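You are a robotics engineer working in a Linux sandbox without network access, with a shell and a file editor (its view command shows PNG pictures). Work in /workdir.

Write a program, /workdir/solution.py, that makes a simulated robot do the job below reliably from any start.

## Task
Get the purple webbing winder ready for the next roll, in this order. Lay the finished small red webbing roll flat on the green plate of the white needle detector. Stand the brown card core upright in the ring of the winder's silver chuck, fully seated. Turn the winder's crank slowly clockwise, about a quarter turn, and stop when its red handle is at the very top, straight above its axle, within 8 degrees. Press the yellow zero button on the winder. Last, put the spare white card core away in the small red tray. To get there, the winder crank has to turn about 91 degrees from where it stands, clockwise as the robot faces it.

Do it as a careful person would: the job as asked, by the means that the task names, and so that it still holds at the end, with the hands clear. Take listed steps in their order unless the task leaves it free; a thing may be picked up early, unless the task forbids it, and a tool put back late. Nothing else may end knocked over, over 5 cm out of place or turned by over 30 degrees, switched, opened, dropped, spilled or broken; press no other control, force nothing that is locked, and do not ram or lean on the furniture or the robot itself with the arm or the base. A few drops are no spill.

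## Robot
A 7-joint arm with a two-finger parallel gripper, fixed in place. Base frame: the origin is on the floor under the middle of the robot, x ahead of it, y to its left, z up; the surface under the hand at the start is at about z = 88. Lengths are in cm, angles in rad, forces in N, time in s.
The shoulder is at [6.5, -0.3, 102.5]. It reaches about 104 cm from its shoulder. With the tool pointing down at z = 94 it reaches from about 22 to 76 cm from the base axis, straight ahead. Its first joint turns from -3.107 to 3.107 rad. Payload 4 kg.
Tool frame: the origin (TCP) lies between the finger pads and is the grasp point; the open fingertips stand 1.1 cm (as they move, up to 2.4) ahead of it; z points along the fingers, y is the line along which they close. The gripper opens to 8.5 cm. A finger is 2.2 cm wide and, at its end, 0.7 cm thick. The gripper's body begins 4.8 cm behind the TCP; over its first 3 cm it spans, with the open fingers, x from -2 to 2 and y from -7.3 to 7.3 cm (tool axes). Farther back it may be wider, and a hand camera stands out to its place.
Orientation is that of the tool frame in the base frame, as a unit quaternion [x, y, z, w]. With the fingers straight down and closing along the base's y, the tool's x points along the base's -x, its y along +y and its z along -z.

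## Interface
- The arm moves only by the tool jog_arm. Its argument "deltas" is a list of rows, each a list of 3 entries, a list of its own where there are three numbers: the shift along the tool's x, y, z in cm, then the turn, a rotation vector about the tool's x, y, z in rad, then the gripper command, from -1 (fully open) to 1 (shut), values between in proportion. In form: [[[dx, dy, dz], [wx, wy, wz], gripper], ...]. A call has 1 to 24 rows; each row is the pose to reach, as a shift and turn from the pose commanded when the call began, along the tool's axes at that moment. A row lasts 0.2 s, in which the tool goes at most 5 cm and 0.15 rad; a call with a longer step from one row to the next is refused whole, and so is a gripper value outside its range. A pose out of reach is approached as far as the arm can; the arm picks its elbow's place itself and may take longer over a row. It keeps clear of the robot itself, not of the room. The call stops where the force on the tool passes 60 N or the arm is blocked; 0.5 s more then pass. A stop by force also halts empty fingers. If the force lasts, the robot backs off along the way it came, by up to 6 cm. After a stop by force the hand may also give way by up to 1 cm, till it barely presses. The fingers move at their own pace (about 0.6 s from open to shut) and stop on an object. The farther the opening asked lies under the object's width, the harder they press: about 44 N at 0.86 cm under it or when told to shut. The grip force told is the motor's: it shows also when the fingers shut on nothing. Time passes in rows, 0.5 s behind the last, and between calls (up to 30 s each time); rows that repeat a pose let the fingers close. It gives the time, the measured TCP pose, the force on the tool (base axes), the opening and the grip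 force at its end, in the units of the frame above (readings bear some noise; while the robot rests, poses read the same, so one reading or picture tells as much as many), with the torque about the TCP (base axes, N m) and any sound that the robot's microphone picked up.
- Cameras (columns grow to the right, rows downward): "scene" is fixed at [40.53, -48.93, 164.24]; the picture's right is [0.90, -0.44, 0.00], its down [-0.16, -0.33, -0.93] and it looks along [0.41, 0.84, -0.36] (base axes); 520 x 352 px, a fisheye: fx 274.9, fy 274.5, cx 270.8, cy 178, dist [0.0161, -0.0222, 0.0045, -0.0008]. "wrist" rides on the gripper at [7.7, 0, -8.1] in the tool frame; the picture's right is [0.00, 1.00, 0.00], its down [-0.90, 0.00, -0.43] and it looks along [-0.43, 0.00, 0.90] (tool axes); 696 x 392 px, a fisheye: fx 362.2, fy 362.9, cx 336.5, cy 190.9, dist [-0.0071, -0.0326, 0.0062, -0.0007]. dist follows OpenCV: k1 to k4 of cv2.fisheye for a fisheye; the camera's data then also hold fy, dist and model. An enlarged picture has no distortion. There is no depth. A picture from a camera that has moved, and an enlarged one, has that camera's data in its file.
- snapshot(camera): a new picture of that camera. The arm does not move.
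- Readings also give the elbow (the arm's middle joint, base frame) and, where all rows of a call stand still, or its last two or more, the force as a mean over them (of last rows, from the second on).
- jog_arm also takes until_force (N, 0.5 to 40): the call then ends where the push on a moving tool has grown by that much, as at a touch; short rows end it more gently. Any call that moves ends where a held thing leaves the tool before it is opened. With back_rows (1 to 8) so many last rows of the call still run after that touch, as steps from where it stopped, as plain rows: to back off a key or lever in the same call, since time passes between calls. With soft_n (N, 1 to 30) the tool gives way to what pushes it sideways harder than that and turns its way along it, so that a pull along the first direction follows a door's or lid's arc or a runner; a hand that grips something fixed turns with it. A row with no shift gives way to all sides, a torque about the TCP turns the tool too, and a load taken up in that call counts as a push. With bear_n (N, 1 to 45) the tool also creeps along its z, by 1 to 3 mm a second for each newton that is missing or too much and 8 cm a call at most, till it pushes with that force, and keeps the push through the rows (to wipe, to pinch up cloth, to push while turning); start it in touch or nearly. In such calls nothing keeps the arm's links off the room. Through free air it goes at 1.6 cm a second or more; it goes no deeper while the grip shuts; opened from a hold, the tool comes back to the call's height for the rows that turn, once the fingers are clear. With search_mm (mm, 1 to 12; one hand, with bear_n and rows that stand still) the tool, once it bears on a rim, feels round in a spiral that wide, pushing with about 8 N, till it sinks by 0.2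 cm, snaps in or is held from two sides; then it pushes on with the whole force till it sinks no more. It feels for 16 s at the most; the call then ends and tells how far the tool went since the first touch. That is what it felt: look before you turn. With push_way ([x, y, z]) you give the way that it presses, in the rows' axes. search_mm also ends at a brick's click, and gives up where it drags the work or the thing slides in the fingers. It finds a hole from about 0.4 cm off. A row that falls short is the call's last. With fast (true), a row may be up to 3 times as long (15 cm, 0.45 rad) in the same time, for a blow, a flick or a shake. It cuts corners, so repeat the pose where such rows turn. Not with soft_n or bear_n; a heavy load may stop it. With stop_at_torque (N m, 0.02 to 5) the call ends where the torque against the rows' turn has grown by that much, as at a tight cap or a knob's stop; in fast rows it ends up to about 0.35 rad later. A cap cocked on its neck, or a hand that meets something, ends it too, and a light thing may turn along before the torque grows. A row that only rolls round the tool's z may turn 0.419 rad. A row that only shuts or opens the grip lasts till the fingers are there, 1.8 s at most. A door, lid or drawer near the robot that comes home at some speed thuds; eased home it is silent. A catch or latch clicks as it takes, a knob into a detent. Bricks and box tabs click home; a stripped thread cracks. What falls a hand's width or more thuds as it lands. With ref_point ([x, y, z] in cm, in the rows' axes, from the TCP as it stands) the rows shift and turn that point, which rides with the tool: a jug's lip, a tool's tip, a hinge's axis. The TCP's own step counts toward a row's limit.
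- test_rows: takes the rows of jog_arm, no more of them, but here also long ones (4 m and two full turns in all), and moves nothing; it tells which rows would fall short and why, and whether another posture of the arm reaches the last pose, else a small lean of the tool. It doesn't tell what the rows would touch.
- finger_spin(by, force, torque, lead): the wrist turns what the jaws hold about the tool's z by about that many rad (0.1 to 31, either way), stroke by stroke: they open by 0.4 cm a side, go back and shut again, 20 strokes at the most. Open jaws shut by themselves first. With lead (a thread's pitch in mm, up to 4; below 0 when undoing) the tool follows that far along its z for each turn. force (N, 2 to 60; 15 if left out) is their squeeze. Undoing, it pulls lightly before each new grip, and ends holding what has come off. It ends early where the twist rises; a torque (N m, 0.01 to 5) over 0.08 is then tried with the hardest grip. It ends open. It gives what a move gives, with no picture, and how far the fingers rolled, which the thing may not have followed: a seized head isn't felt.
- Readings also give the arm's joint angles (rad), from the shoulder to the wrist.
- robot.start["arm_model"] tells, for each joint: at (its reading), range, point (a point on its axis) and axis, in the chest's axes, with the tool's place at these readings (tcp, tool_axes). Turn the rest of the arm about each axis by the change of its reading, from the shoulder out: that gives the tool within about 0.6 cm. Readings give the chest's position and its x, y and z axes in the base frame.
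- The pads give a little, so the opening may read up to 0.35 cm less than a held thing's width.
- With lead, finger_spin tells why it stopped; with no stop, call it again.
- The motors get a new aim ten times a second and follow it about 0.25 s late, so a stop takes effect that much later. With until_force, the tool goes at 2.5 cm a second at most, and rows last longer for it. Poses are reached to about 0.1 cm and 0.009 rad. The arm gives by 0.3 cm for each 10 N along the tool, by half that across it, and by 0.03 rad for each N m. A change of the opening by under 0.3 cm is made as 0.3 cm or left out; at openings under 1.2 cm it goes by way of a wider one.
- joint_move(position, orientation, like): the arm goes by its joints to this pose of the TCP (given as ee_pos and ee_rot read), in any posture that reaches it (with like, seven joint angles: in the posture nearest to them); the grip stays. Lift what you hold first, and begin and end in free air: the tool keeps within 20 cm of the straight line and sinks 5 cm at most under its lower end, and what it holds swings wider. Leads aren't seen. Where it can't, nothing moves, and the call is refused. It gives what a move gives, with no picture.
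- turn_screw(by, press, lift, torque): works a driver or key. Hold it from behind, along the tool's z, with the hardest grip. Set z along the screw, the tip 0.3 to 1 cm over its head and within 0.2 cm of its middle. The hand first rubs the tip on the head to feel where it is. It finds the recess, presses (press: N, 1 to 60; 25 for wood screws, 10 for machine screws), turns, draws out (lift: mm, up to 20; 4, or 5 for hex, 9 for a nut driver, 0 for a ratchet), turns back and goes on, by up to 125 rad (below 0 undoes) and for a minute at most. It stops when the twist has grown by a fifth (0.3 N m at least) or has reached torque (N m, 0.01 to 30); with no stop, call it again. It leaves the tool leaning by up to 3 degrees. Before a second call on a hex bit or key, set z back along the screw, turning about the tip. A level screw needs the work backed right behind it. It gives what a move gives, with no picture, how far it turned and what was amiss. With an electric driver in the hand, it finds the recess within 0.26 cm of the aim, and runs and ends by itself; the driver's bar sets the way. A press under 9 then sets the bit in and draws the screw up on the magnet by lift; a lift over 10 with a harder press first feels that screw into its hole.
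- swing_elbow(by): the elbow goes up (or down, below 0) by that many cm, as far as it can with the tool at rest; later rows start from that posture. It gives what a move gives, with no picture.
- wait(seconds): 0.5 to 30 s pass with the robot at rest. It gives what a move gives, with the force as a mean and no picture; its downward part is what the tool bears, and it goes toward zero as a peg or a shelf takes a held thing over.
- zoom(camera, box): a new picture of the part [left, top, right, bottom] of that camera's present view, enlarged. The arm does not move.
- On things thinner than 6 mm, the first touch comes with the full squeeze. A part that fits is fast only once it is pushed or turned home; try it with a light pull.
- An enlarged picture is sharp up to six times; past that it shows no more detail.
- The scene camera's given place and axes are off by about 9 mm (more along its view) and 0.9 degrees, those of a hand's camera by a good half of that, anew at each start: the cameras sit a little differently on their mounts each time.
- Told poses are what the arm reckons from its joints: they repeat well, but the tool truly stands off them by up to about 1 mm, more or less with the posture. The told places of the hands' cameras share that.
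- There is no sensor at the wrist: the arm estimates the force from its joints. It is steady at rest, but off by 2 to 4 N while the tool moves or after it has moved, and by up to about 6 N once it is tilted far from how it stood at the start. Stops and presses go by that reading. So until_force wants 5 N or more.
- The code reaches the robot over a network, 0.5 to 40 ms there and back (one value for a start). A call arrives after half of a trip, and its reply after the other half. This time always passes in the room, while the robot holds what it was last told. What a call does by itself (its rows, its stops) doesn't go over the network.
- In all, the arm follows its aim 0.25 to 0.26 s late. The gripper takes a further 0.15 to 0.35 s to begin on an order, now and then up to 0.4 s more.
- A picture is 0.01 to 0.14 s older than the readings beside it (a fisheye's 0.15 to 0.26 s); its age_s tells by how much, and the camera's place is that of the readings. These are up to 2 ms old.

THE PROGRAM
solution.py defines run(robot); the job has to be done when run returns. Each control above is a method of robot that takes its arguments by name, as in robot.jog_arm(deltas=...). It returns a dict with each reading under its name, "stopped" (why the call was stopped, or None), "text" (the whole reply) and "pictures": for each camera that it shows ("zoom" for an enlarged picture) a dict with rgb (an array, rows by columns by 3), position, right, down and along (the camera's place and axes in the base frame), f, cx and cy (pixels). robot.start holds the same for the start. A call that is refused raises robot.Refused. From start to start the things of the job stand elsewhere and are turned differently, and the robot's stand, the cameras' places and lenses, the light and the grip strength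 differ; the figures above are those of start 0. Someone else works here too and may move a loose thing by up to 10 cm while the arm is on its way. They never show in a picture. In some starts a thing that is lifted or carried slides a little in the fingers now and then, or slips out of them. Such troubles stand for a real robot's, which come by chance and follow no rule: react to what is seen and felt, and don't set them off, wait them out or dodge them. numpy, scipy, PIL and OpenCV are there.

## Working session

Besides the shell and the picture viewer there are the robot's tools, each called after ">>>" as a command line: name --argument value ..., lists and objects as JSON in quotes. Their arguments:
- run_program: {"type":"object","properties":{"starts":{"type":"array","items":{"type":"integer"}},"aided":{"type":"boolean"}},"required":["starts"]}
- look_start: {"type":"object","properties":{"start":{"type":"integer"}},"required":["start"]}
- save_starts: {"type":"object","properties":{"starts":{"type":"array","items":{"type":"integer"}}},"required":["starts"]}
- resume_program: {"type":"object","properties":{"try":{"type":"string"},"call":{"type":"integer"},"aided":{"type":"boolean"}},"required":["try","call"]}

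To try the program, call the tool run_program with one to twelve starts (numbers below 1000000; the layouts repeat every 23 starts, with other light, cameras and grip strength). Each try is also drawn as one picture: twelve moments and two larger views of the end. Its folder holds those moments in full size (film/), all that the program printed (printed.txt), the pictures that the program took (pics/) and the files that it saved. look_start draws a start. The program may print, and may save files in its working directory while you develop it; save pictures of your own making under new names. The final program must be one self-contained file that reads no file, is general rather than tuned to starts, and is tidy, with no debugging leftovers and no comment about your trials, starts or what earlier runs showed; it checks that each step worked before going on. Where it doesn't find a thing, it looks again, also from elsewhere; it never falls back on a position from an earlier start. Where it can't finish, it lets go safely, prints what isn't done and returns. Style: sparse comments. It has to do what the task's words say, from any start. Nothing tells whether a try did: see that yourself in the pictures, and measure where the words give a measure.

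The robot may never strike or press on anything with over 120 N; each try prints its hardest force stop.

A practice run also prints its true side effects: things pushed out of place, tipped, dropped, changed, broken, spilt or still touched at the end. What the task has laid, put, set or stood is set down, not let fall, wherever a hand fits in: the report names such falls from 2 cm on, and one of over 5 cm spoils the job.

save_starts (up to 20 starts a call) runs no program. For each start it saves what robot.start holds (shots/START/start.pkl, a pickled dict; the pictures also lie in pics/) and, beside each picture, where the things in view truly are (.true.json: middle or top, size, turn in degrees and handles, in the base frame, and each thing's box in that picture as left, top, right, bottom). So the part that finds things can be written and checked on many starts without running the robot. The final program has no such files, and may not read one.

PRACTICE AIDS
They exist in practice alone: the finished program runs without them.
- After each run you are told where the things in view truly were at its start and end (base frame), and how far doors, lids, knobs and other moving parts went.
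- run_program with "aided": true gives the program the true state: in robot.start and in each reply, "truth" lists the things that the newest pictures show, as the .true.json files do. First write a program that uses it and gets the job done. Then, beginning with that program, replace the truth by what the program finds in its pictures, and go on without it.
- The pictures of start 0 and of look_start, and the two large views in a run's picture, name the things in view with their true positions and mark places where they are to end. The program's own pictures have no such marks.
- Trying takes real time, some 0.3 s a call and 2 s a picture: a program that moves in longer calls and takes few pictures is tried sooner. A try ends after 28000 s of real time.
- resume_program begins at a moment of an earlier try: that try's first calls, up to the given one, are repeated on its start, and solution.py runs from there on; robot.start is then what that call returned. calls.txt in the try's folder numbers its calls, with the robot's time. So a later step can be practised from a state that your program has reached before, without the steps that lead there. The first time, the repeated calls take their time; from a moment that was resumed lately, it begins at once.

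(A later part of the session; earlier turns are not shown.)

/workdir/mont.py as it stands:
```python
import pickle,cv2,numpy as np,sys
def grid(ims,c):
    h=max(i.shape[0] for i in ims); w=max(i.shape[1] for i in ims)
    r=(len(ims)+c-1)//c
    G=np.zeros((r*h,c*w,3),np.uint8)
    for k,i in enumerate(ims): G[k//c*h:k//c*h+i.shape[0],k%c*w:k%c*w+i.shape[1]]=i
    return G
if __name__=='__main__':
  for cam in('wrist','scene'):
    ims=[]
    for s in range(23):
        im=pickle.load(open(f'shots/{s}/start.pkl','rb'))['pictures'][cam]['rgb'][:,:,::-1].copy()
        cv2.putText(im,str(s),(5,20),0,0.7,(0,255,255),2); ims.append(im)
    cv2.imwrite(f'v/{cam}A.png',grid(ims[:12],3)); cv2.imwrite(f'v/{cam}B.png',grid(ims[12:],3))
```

View /workdir/v/wristA.png

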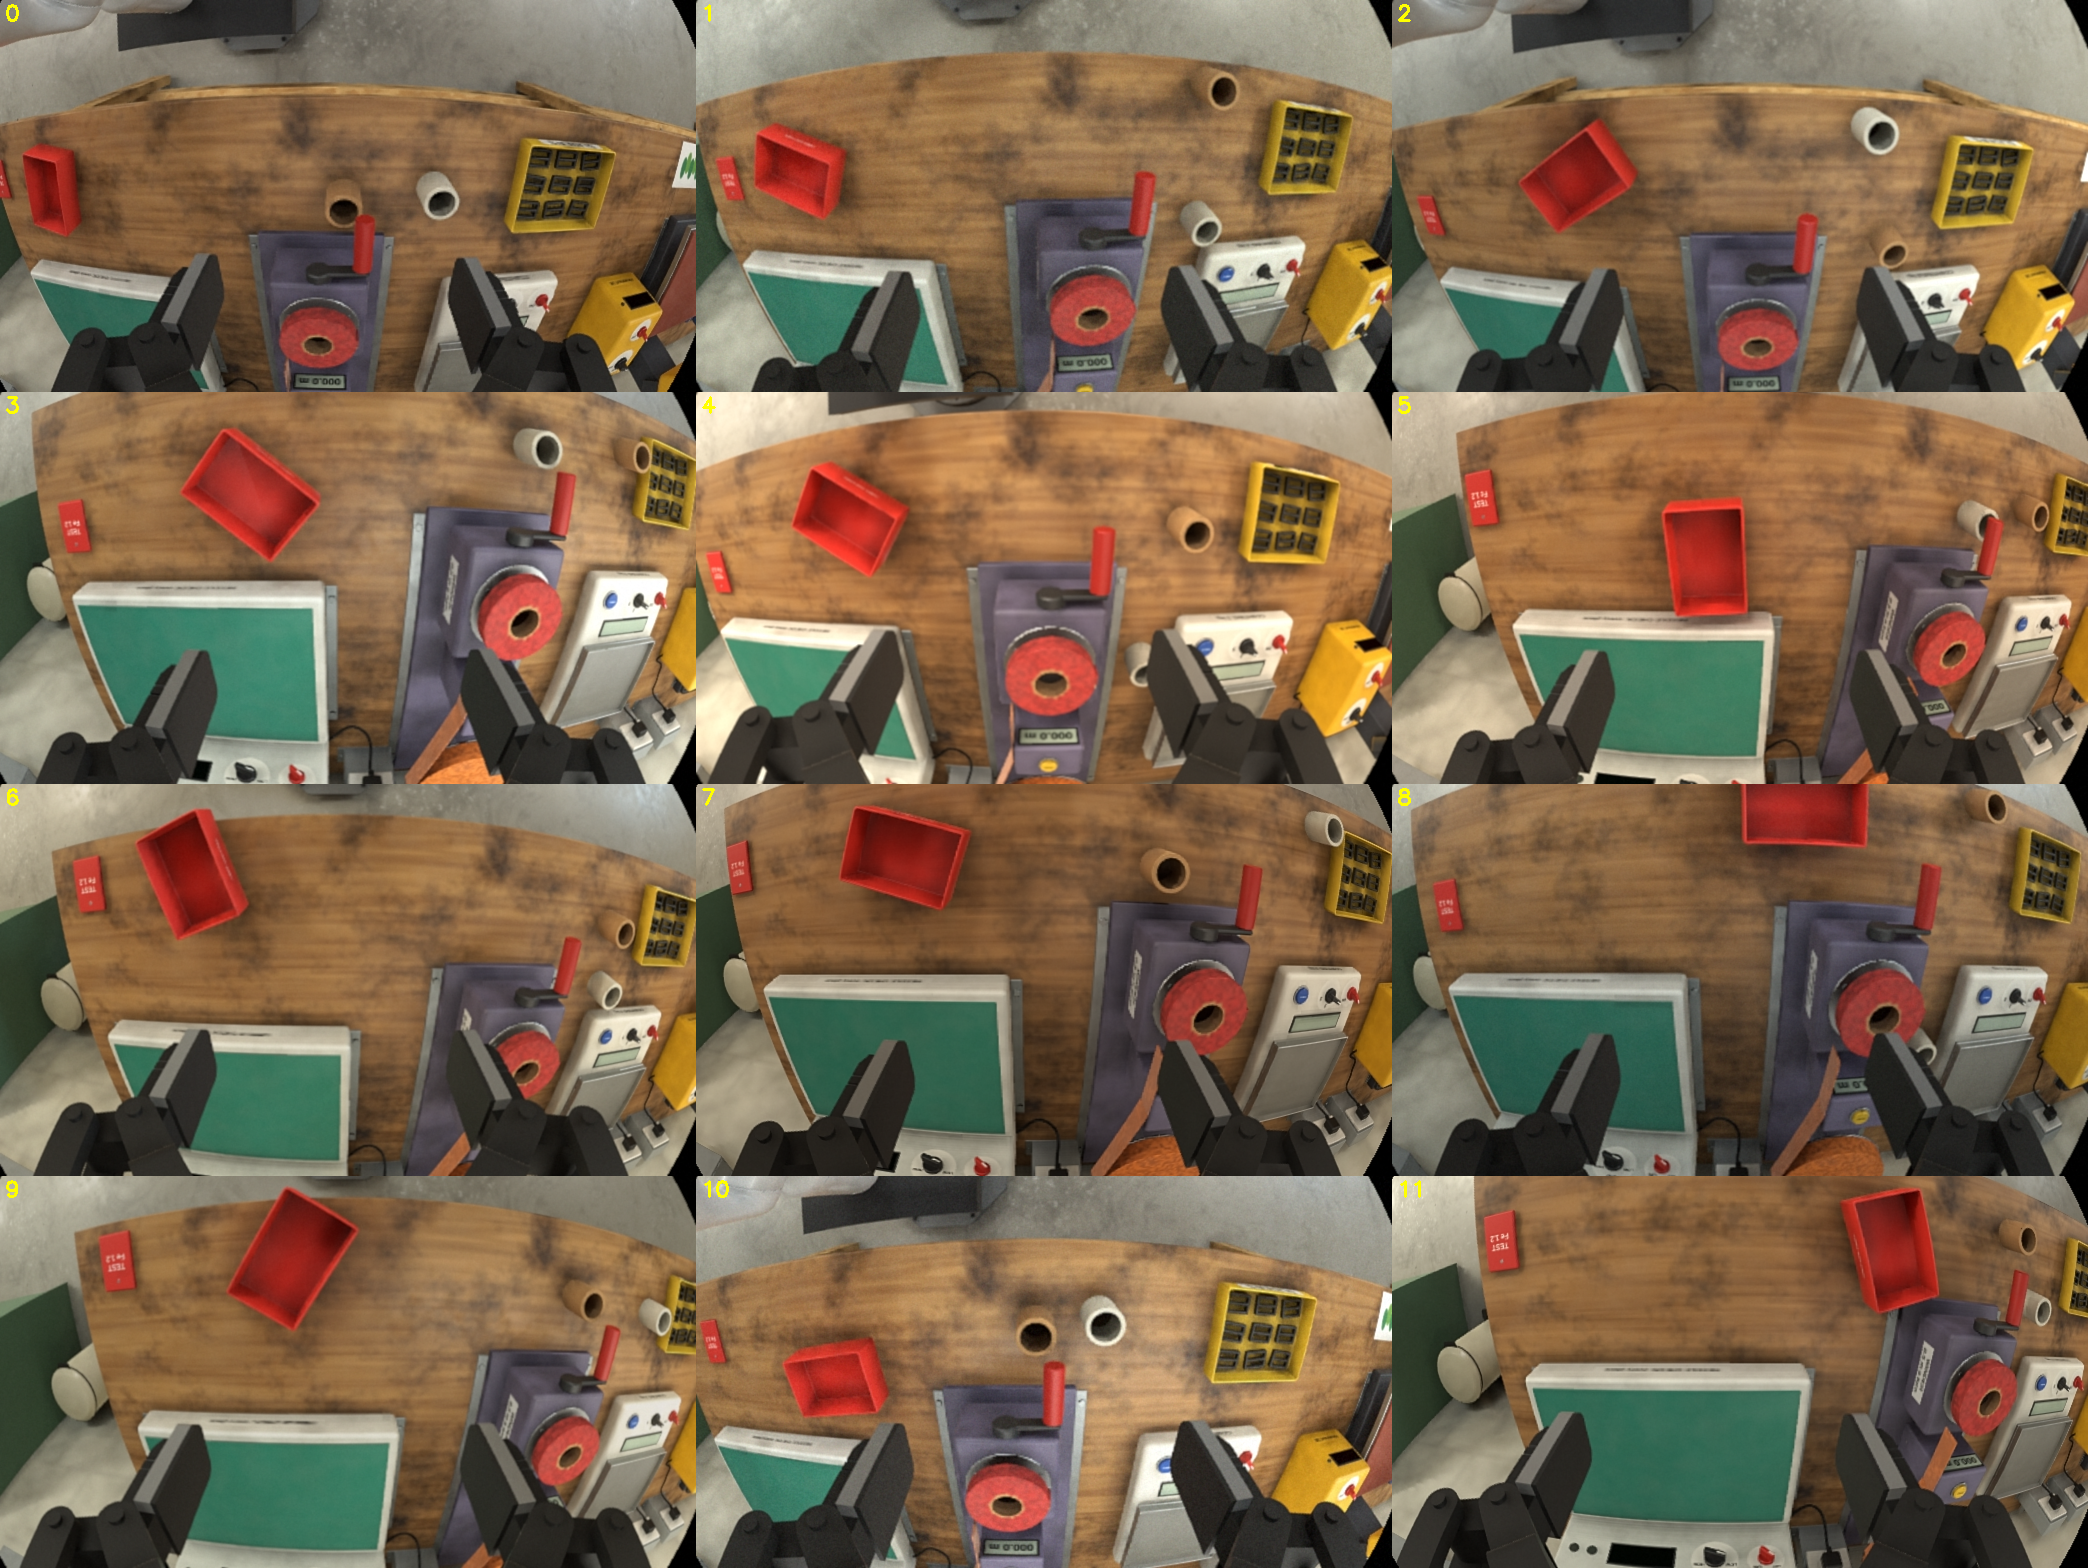

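View /workdir/v/sceneA.png

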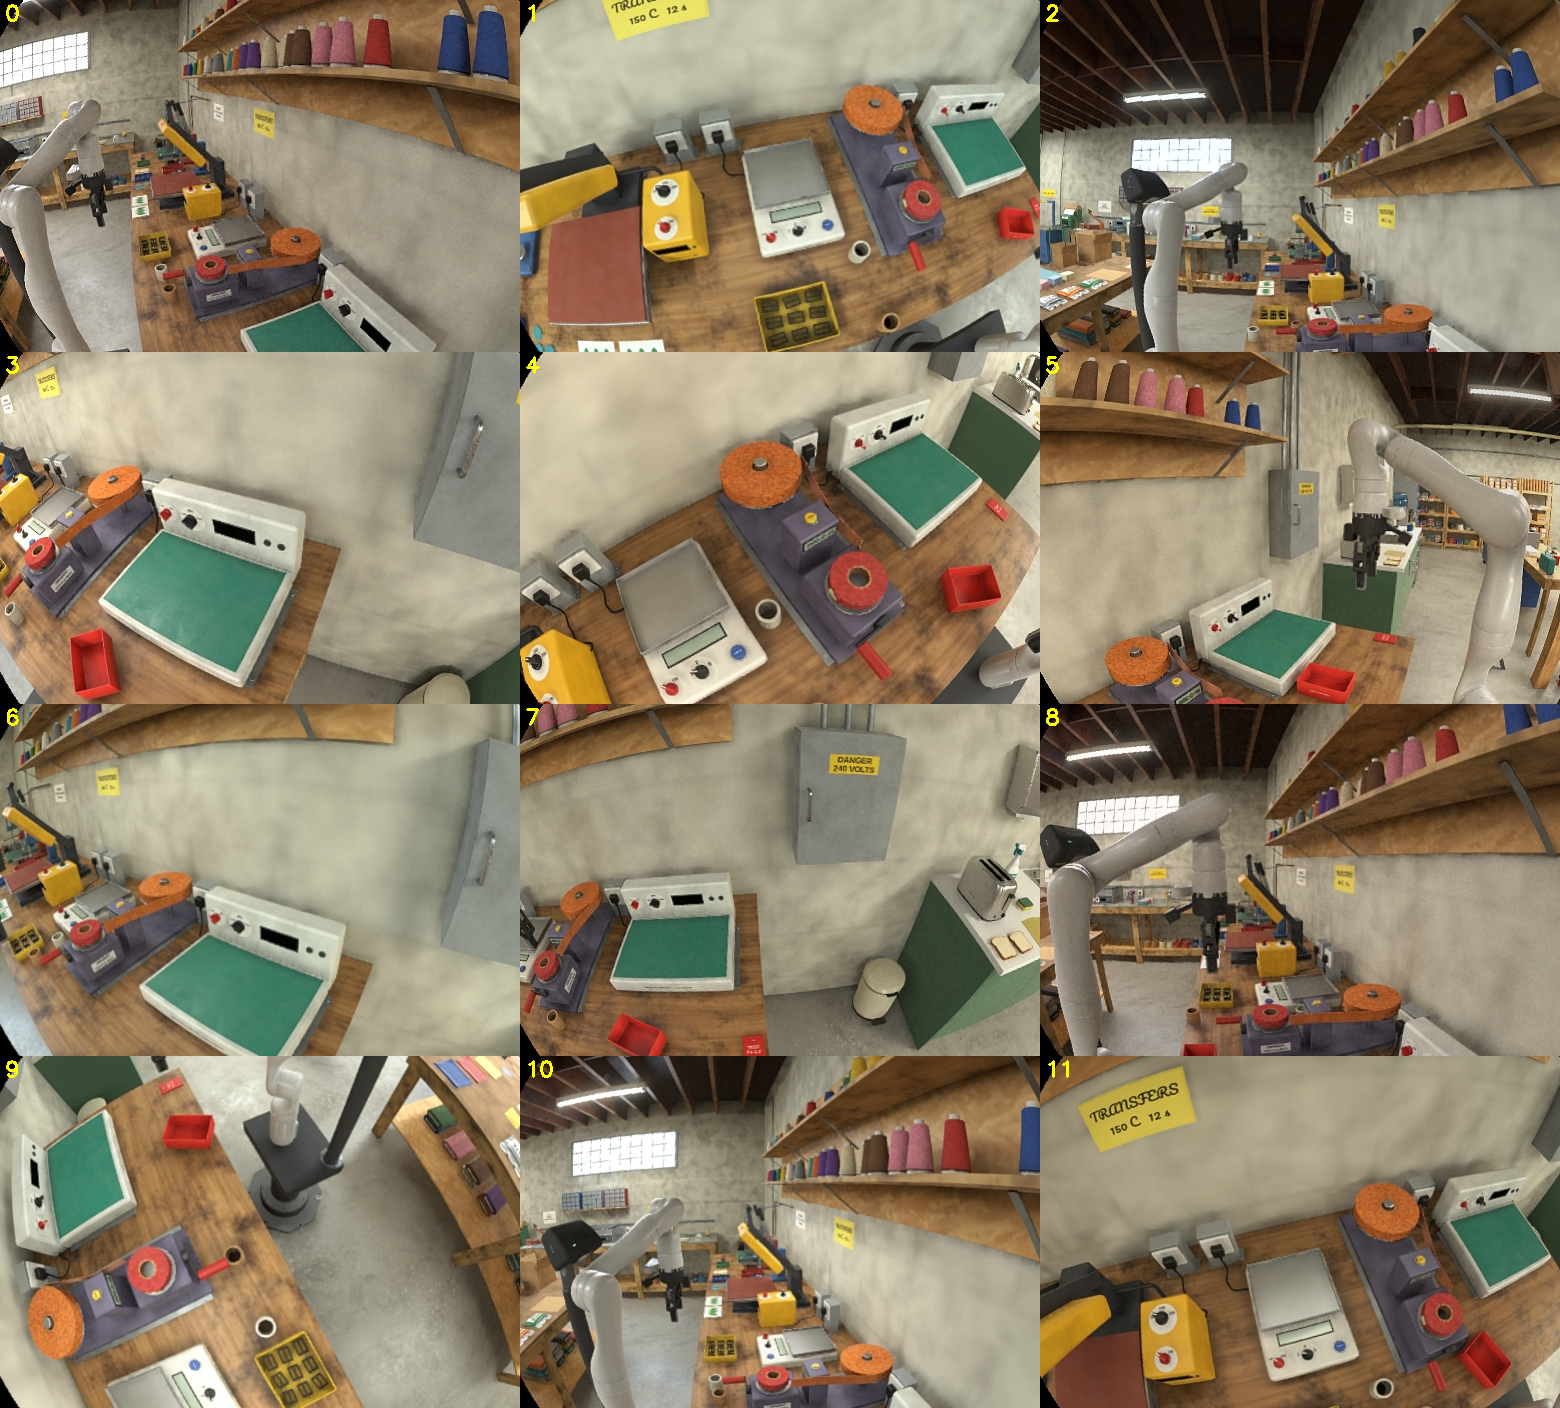

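View /workdir/v/wristB.png

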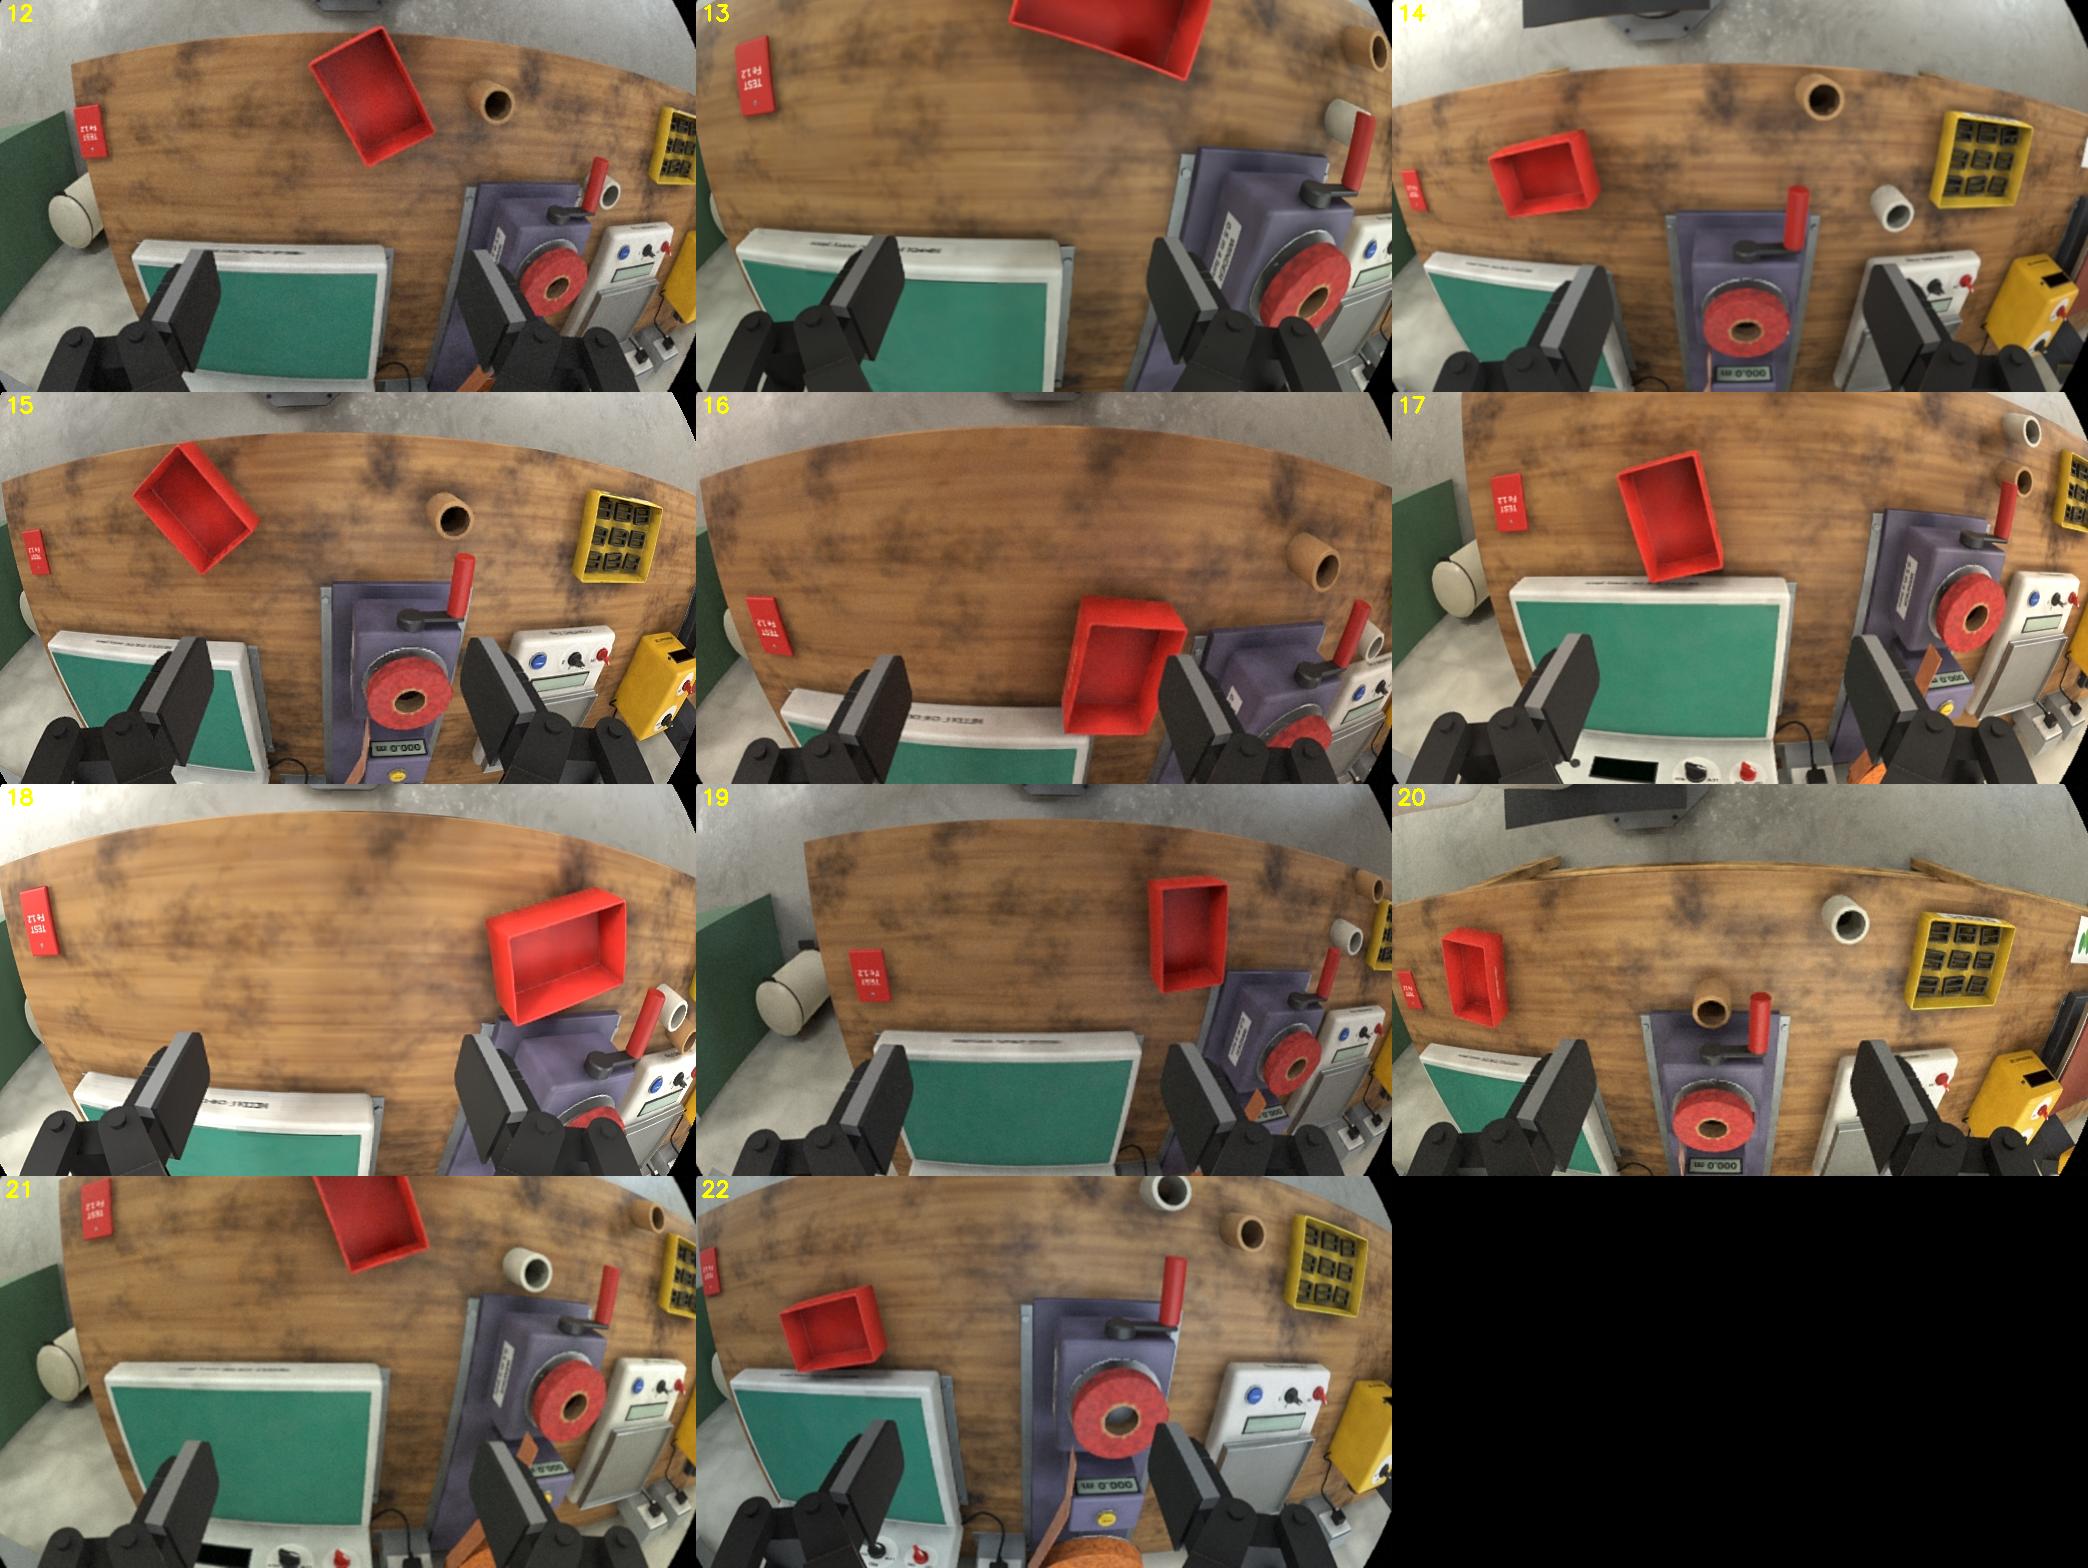

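```bash
cd /workdir; mkdir -p dev; cat > dev/base.py <<'E'
import numpy as np, cv2, pickle
from scipy.spatial.transform import Rotation as Rot

DOWN = np.diag([-1.0, 1.0, -1.0])
def rz(a): return Rot.from_euler('z', a, degrees=True).as_matrix()
def ry(a): return Rot.from_euler('y', a, degrees=True).as_matrix()
def rx(a): return Rot.from_euler('x', a, degrees=True).as_matrix()

class A:
    def __init__(s, robot):
        s.r = robot; s.last = robot.start; s.g = -1.0; s.log=[]
    @property
    def p(s): return np.array(s.last['ee_pos'], float)
    @property
    def R(s): return Rot.from_quat(s.last['ee_rot']).as_matrix()
    def show(s, tag):
        l = s.last
        print(tag, 't', l['time_s'], l['ee_pos'], np.round(Rot.from_matrix(s.R@DOWN.T).as_rotvec(degrees=True),1), 'F', l['wrist_force'], 'T', l['torque'], 'w', l['grip_width'], l['gripper_force'], 'q', l['joint angles'], l['stopped'], list(l.get('pictures',{})))
    def path(s, poses, **kw):
        p0, R0 = s.p, s.R
        rows = [[list(map(float, R0.T@(p-p0))), list(map(float, Rot.from_matrix(R0.T@R).as_rotvec())), float(s.g)] for p, R in poses]
        s.last = s.r.jog_arm(deltas=rows, **kw)
        return s.last
    def move(s, p, R=None, step=4.0, turn=0.13, **kw):
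        p = np.array(p, float); R = s.R if R is None else R
        while True:
            p0, R0 = s.p, s.R
            w = Rot.from_matrix(R0.T@R).as_rotvec()
            n = int(max(1, np.ceil(np.linalg.norm(p-p0)/step), np.ceil(np.linalg.norm(w)/turn)))
            s.path([(p0+(p-p0)*k/n, R0@Rot.from_rotvec(w*k/n).as_matrix()) for k in range(1, min(n,24)+1)], **kw)
            if n <= 24 or s.last['stopped']: return s.last
    def grip(s, w):
        s.g = float(np.clip(1-2*w/8.5, -1, 1))
        s.last = s.r.jog_arm(deltas=[[[0,0,0],[0,0,0],s.g]]*2)
    def snap(s, tag='', cam='wrist'):
        r = s.r.snapshot(camera=cam); s.log.append((tag, s.last, r)); return r
    def zoom(s, box, tag='', cam='wrist'):
        r = s.r.zoom(camera=cam, box=box); s.log.append((tag, s.last, r)); return r
    def save(s):
        pickle.dump(s.log, open('log.pkl','wb'))
def truth(robot):
    T = {}
    for t in robot.start.get('truth', []): T.setdefault(t['name'], []).append(t)
    return T
E
cat > dev/e1.py <<'E'
def run(robot):
    a = A(robot); T = truth(robot)
    c = np.array(T['small webbing roll'][0]['centre'])
    a.move([c[0]-6, c[1], 120], DOWN); a.show('over'); print(a.last['text']); print(a.last.keys())
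    r=a.snap('over'); print(r['text'], r.keys())
    r=a.zoom([236,90,436,290]); print(r['text'], {k:(v if k!='rgb' else v.shape) for k,v in r['pictures']['zoom'].items()})
    a.move([c[0]-4, c[1]-12, 108], rz(60)@DOWN); a.show('side')
    a.snap('side'); a.zoom([200,60,500,360])
    a.move([c[0]-4, c[1]-12, 115], DOWN)
    a.move([c[0]-16, c[1], 110], DOWN); a.show('front')
    a.snap('front'); a.zoom([200,60,500,360])
    a.move([c[0]+8, c[1], 118], DOWN); a.show('button')
    a.snap('button');a.zoom([236,90,436,290])
    a.grip(0); a.show('shut'); a.snap('shut')
    a.grip(4); a.show('half'); a.snap('half')
    a.save()
E
cat dev/base.py dev/e1.py > solution.py
```

```text
(no output)
```

>>> run_program --starts '[0]' --aided true

```text
start 0: the program ran to its end; ended at 18 s after 17 calls; force stops 0; side effects: none; picture: runs/003_start0/film.png
truly, at the start (base frame, cm): small webbing roll middle [55.8, 27.0, 101.8], turned 179.0 degrees; needle detector plate top [71.8, -18.0, 94.3], turned -90.0 degrees; card core middle [39.4, 30.4, 90.7], turned 159.0 degrees; winder crank middle [44.1, 31.0, 97.4], turned to 88.9 degrees (shut 0.0, open 360.0); webbing winder zero button middle [70.8, 27.0, 104.5], slid to -0.0 (shut 0.0, open 0.4); card core middle [38.0, 44.0, 90.7], turned -85.0 degrees; red tray middle [37.9, -23.1, 90.7], turned -12.0 degrees; winder chuck middle [55.8, 27.0, 99.5], turned to 88.9 degrees (shut 0.0, open 360.0)
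truly, at the end (base frame, cm): small webbing roll middle [55.8, 27.0, 101.8], turned 179.0 degrees; needle detector plate top [71.8, -18.0, 94.3], turned -90.0 degrees; card core middle [39.4, 30.4, 90.7], turned 159.0 degrees; winder chuck top [55.8, 27.0, 99.4], turned -1.0 degrees; winder crank middle [44.1, 31.0, 97.4], turned to 88.9 degrees (shut 0.0, open 360.0); webbing winder zero button middle [70.8, 27.0, 104.5], slid to -0.0 (shut 0.0, open 0.4); card core middle [38.0, 44.0, 90.7], turned -85.0 degrees; red tray middle [37.9, -23.1, 90.7], turned -12.0 degrees; winder chuck middle [55.8, 27.0, 99.5], turned to 88.9 degrees (shut 0.0, open 360.0); counting scale sample button middle [58.8, 52.5, 92.9], slid to -0.0 (shut 0.0, open 0.4); webbing supply roll middle [90.8, 27.0, 101.7], turned 180.0 degrees; supply platter middle [90.8, 27.0, 100.3], turned to -0.0 degrees (shut 0.0, open 360.0); sample size dial middle [59.0, 61.0, 93.6], turned to 0.0 degrees (shut 0.0, open 140.0); needle detector plug middle [93.5, 11.0, 99.5], turned -90.0 degrees; needle detector power switch middle [85.7, -2.0, 101.5], turned to 0.0 degrees (shut 0.0, open 90.0); counting scale middle [71.8, 60.0, 91.5], turned -90.0 degrees
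truly, parts that move: winder crank turns from 0 (shut) to 360 (open) degrees: 88.9 at the start, 88.9 to 88.9 on the way, 88.9 at the end; webbing winder zero button slides from 0 (shut) to 4 (open) mm: -0 at the start, -0 to -0 on the way, -0 at the end; winder chuck turns from 0 (shut) to 360 (open) degrees: 88.9 at the start, 88.9 to 88.9 on the way, 88.9 at the end; winder chuck turns from 0 (shut) to 360 (open) degrees: 88.9 at the start, 88.9 to 88.9 on the way, 88.9 at the end; counting scale sample button slides from 0 (shut) to 4 (open) mm: -0 at the start, -0 to -0 on the way, -0 at the end; sample size dial turns from 0 (shut) to 140 (open) degrees: 0 at the start, 0 to 0 on the way, 0 at the end; needle detector power switch turns from 0 (shut) to 90 (open) degrees: 0 at the start, 0 to 0 on the way, 0 at the end; supply platter turns from 0 (shut) to 360 (open) degrees: -0 at the start, -0 to -0 on the way, -0 at the end
over t 2.7 [49.69, 27.1, 120.12] [ 0.1 -0.2  0. ] F [-0.3, -0.9, 0.1] T [0.27, -0.1, -0.17] w 8.52 0.1 q [0.571, 0.569, 0.056, 0.569, -0.033, 1.998, 2.604] None []
time_s: 2.7
ee_pos: [49.69, 27.1, 120.12]
ee_rot: [0.0, 1.0, 0.001, 0.002]
wrist_force: [-0.3, -0.9, 0.1]
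torque: [0.27, -0.1, -0.17]
grip_width: 8.52
gripper_force: 0.1
joint angles: [0.571, 0.569, 0.056, 0.569, -0.033, 1.998, 2.604]
elbow: [25.39, 11.8, 137.9]
joints allow a turn about the tool's z of: [5.76, -0.524]
chest position: [-0.0, 0.01, 102.48]
chest axes: [[1.0, 0.0, 0.0], [0.0, 1.0, 0.0], [0.0, 0.0, 1.0]]
dict_keys(['stopped', 'text', 'time_s', 'ee_pos', 'ee_rot', 'wrist_force', 'torque', 'grip_width', 'gripper_force', 'joint angles', 'elbow', "joints allow a turn about the tool's z of", 'chest position', 'chest axes', 'truth', 'pictures'])
taken dict_keys(['stopped', 'text', 'taken', 'truth', 'pictures'])
3.30 times; it has an f, cx and cy of its own {'position': array([ 41.9 ,  27.19, 128.13]), 'right': array([-5.0e-04,  1.0e+00,  2.7e-03]), 'down': array([ 9.008e-01, -8.000e-04,  4.343e-01]), 'along': array([ 0.4343,  0.0027, -0.9007]), 'f': 1193.7, 'cx': 349.7, 'cy': 351.3, 'age_s': 0.239, 'rgb': (696, 696, 3)}
side t 6.0 [51.82, 14.87, 107.96] [ 0.   0.4 60.1] F [0.7, 0.4, 0.9] T [0.05, 0.04, 0.02] w 8.52 0.0 q [-0.26, 1.03, -1.885, 1.197, 1.129, 2.026, 3.063] None []
front t 10.8 [39.75, 26.99, 109.91] [-0.2 -0.5  0. ] F [0.3, -0.8, 0.8] T [0.26, -0.09, -0.02] w 8.52 0.0 q [-0.058, 0.599, -1.374, 1.326, 0.597, 1.665, 1.927] None []
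button t 15.1 [57.99, 26.83, 116.03] [ 0.8 -1.   0. ] F [-0.7, -0.3, 0.4] T [0.04, -0.18, 0.01] w 8.52 0.1 q [0.44, 0.819, -0.253, 0.241, 0.209, 2.065, 2.632] None []
shut t 17.0 [57.99, 26.81, 116.05] [ 0.8 -1.1  0. ] F [-0.5, 0.1, 0.3] T [-0.01, -0.15, 0.03] w 0.0 35.3 q [0.44, 0.819, -0.255, 0.243, 0.209, 2.065, 2.63] None []
half t 18.4 [57.99, 26.81, 116.05] [ 0.8 -1.1  0. ] F [-0.7, -0.1, 0.5] T [0.04, -0.19, 0.04] w 4.0 0.0 q [0.44, 0.819, -0.255, 0.243, 0.209, 2.065, 2.63] None []
```

```bash
cd /workdir; ls -R runs/003_start0; cat runs/003_start0/calls.txt | cut -c1-200; python3 -c "
import glob,cv2
from mont import grid
f=sorted(glob.glob('runs/003_start0/pics/*.png'));print(f)
cv2.imwrite('v/a.png',grid([cv2.imread(x) for x in f if 'wrist' in x][1:],2))
cv2.imwrite('v/b.png',grid([cv2.imread(x) for x in f if 'zoom' in x],2))
"
```

```text
runs/003_start0:
calls.txt
film
film.png
log.pkl
pics
printed.txt
solution.py

runs/003_start0/film:
00_0s.png
01_0s.png
02_6s.png
03_6s.png
04_6s.png
05_6s.png
06_15s.png
07_15s.png
08_15s.png
09_15s.png
10_18s.png
11_18s.png

runs/003_start0/pics:
000_scene.json
000_scene.png
000_wrist.json
000_wrist.png
002_wrist.json
002_wrist.png
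003_zoom.json
003_zoom.png
006_wrist.json
006_wrist.png
007_zoom.json
007_zoom.png
010_wrist.json
010_wrist.png
011_zoom.json
011_zoom.png
014_wrist.json
014_wrist.png
015_zoom.json
015_zoom.png
017_wrist.json
017_wrist.png
019_wrist.json
019_wrist.png
1 2.7 s jog_arm
2 2.8 s snapshot
3 2.8 s zoom
4 6.0 s jog_arm
5 6.1 s snapshot
6 6.1 s zoom
7 9.3 s jog_arm
8 10.8 s jog_arm
9 10.8 s snapshot
10 10.9 s zoom
11 15.1 s jog_arm
12 15.2 s snapshot
13 15.2 s zoom
14 17.0 s jog_arm
15 17.0 s snapshot
16 18.4 s jog_arm
17 18.4 s snapshot
['runs/003_start0/pics/000_scene.png', 'runs/003_start0/pics/000_wrist.png', 'runs/003_start0/pics/002_wrist.png', 'runs/003_start0/pics/003_zoom.png', 'runs/003_start0/pics/006_wrist.png', 'runs/003_start0/pics/007_zoom.png', 'runs/003_start0/pics/010_wrist.png', 'runs/003_start0/pics/011_zoom.png', 'runs/003_start0/pics/014_wrist.png', 'runs/003_start0/pics/015_zoom.png', 'runs/003_start0/pics/017_wrist.png', 'runs/003_start0/pics/019_wrist.png']
```

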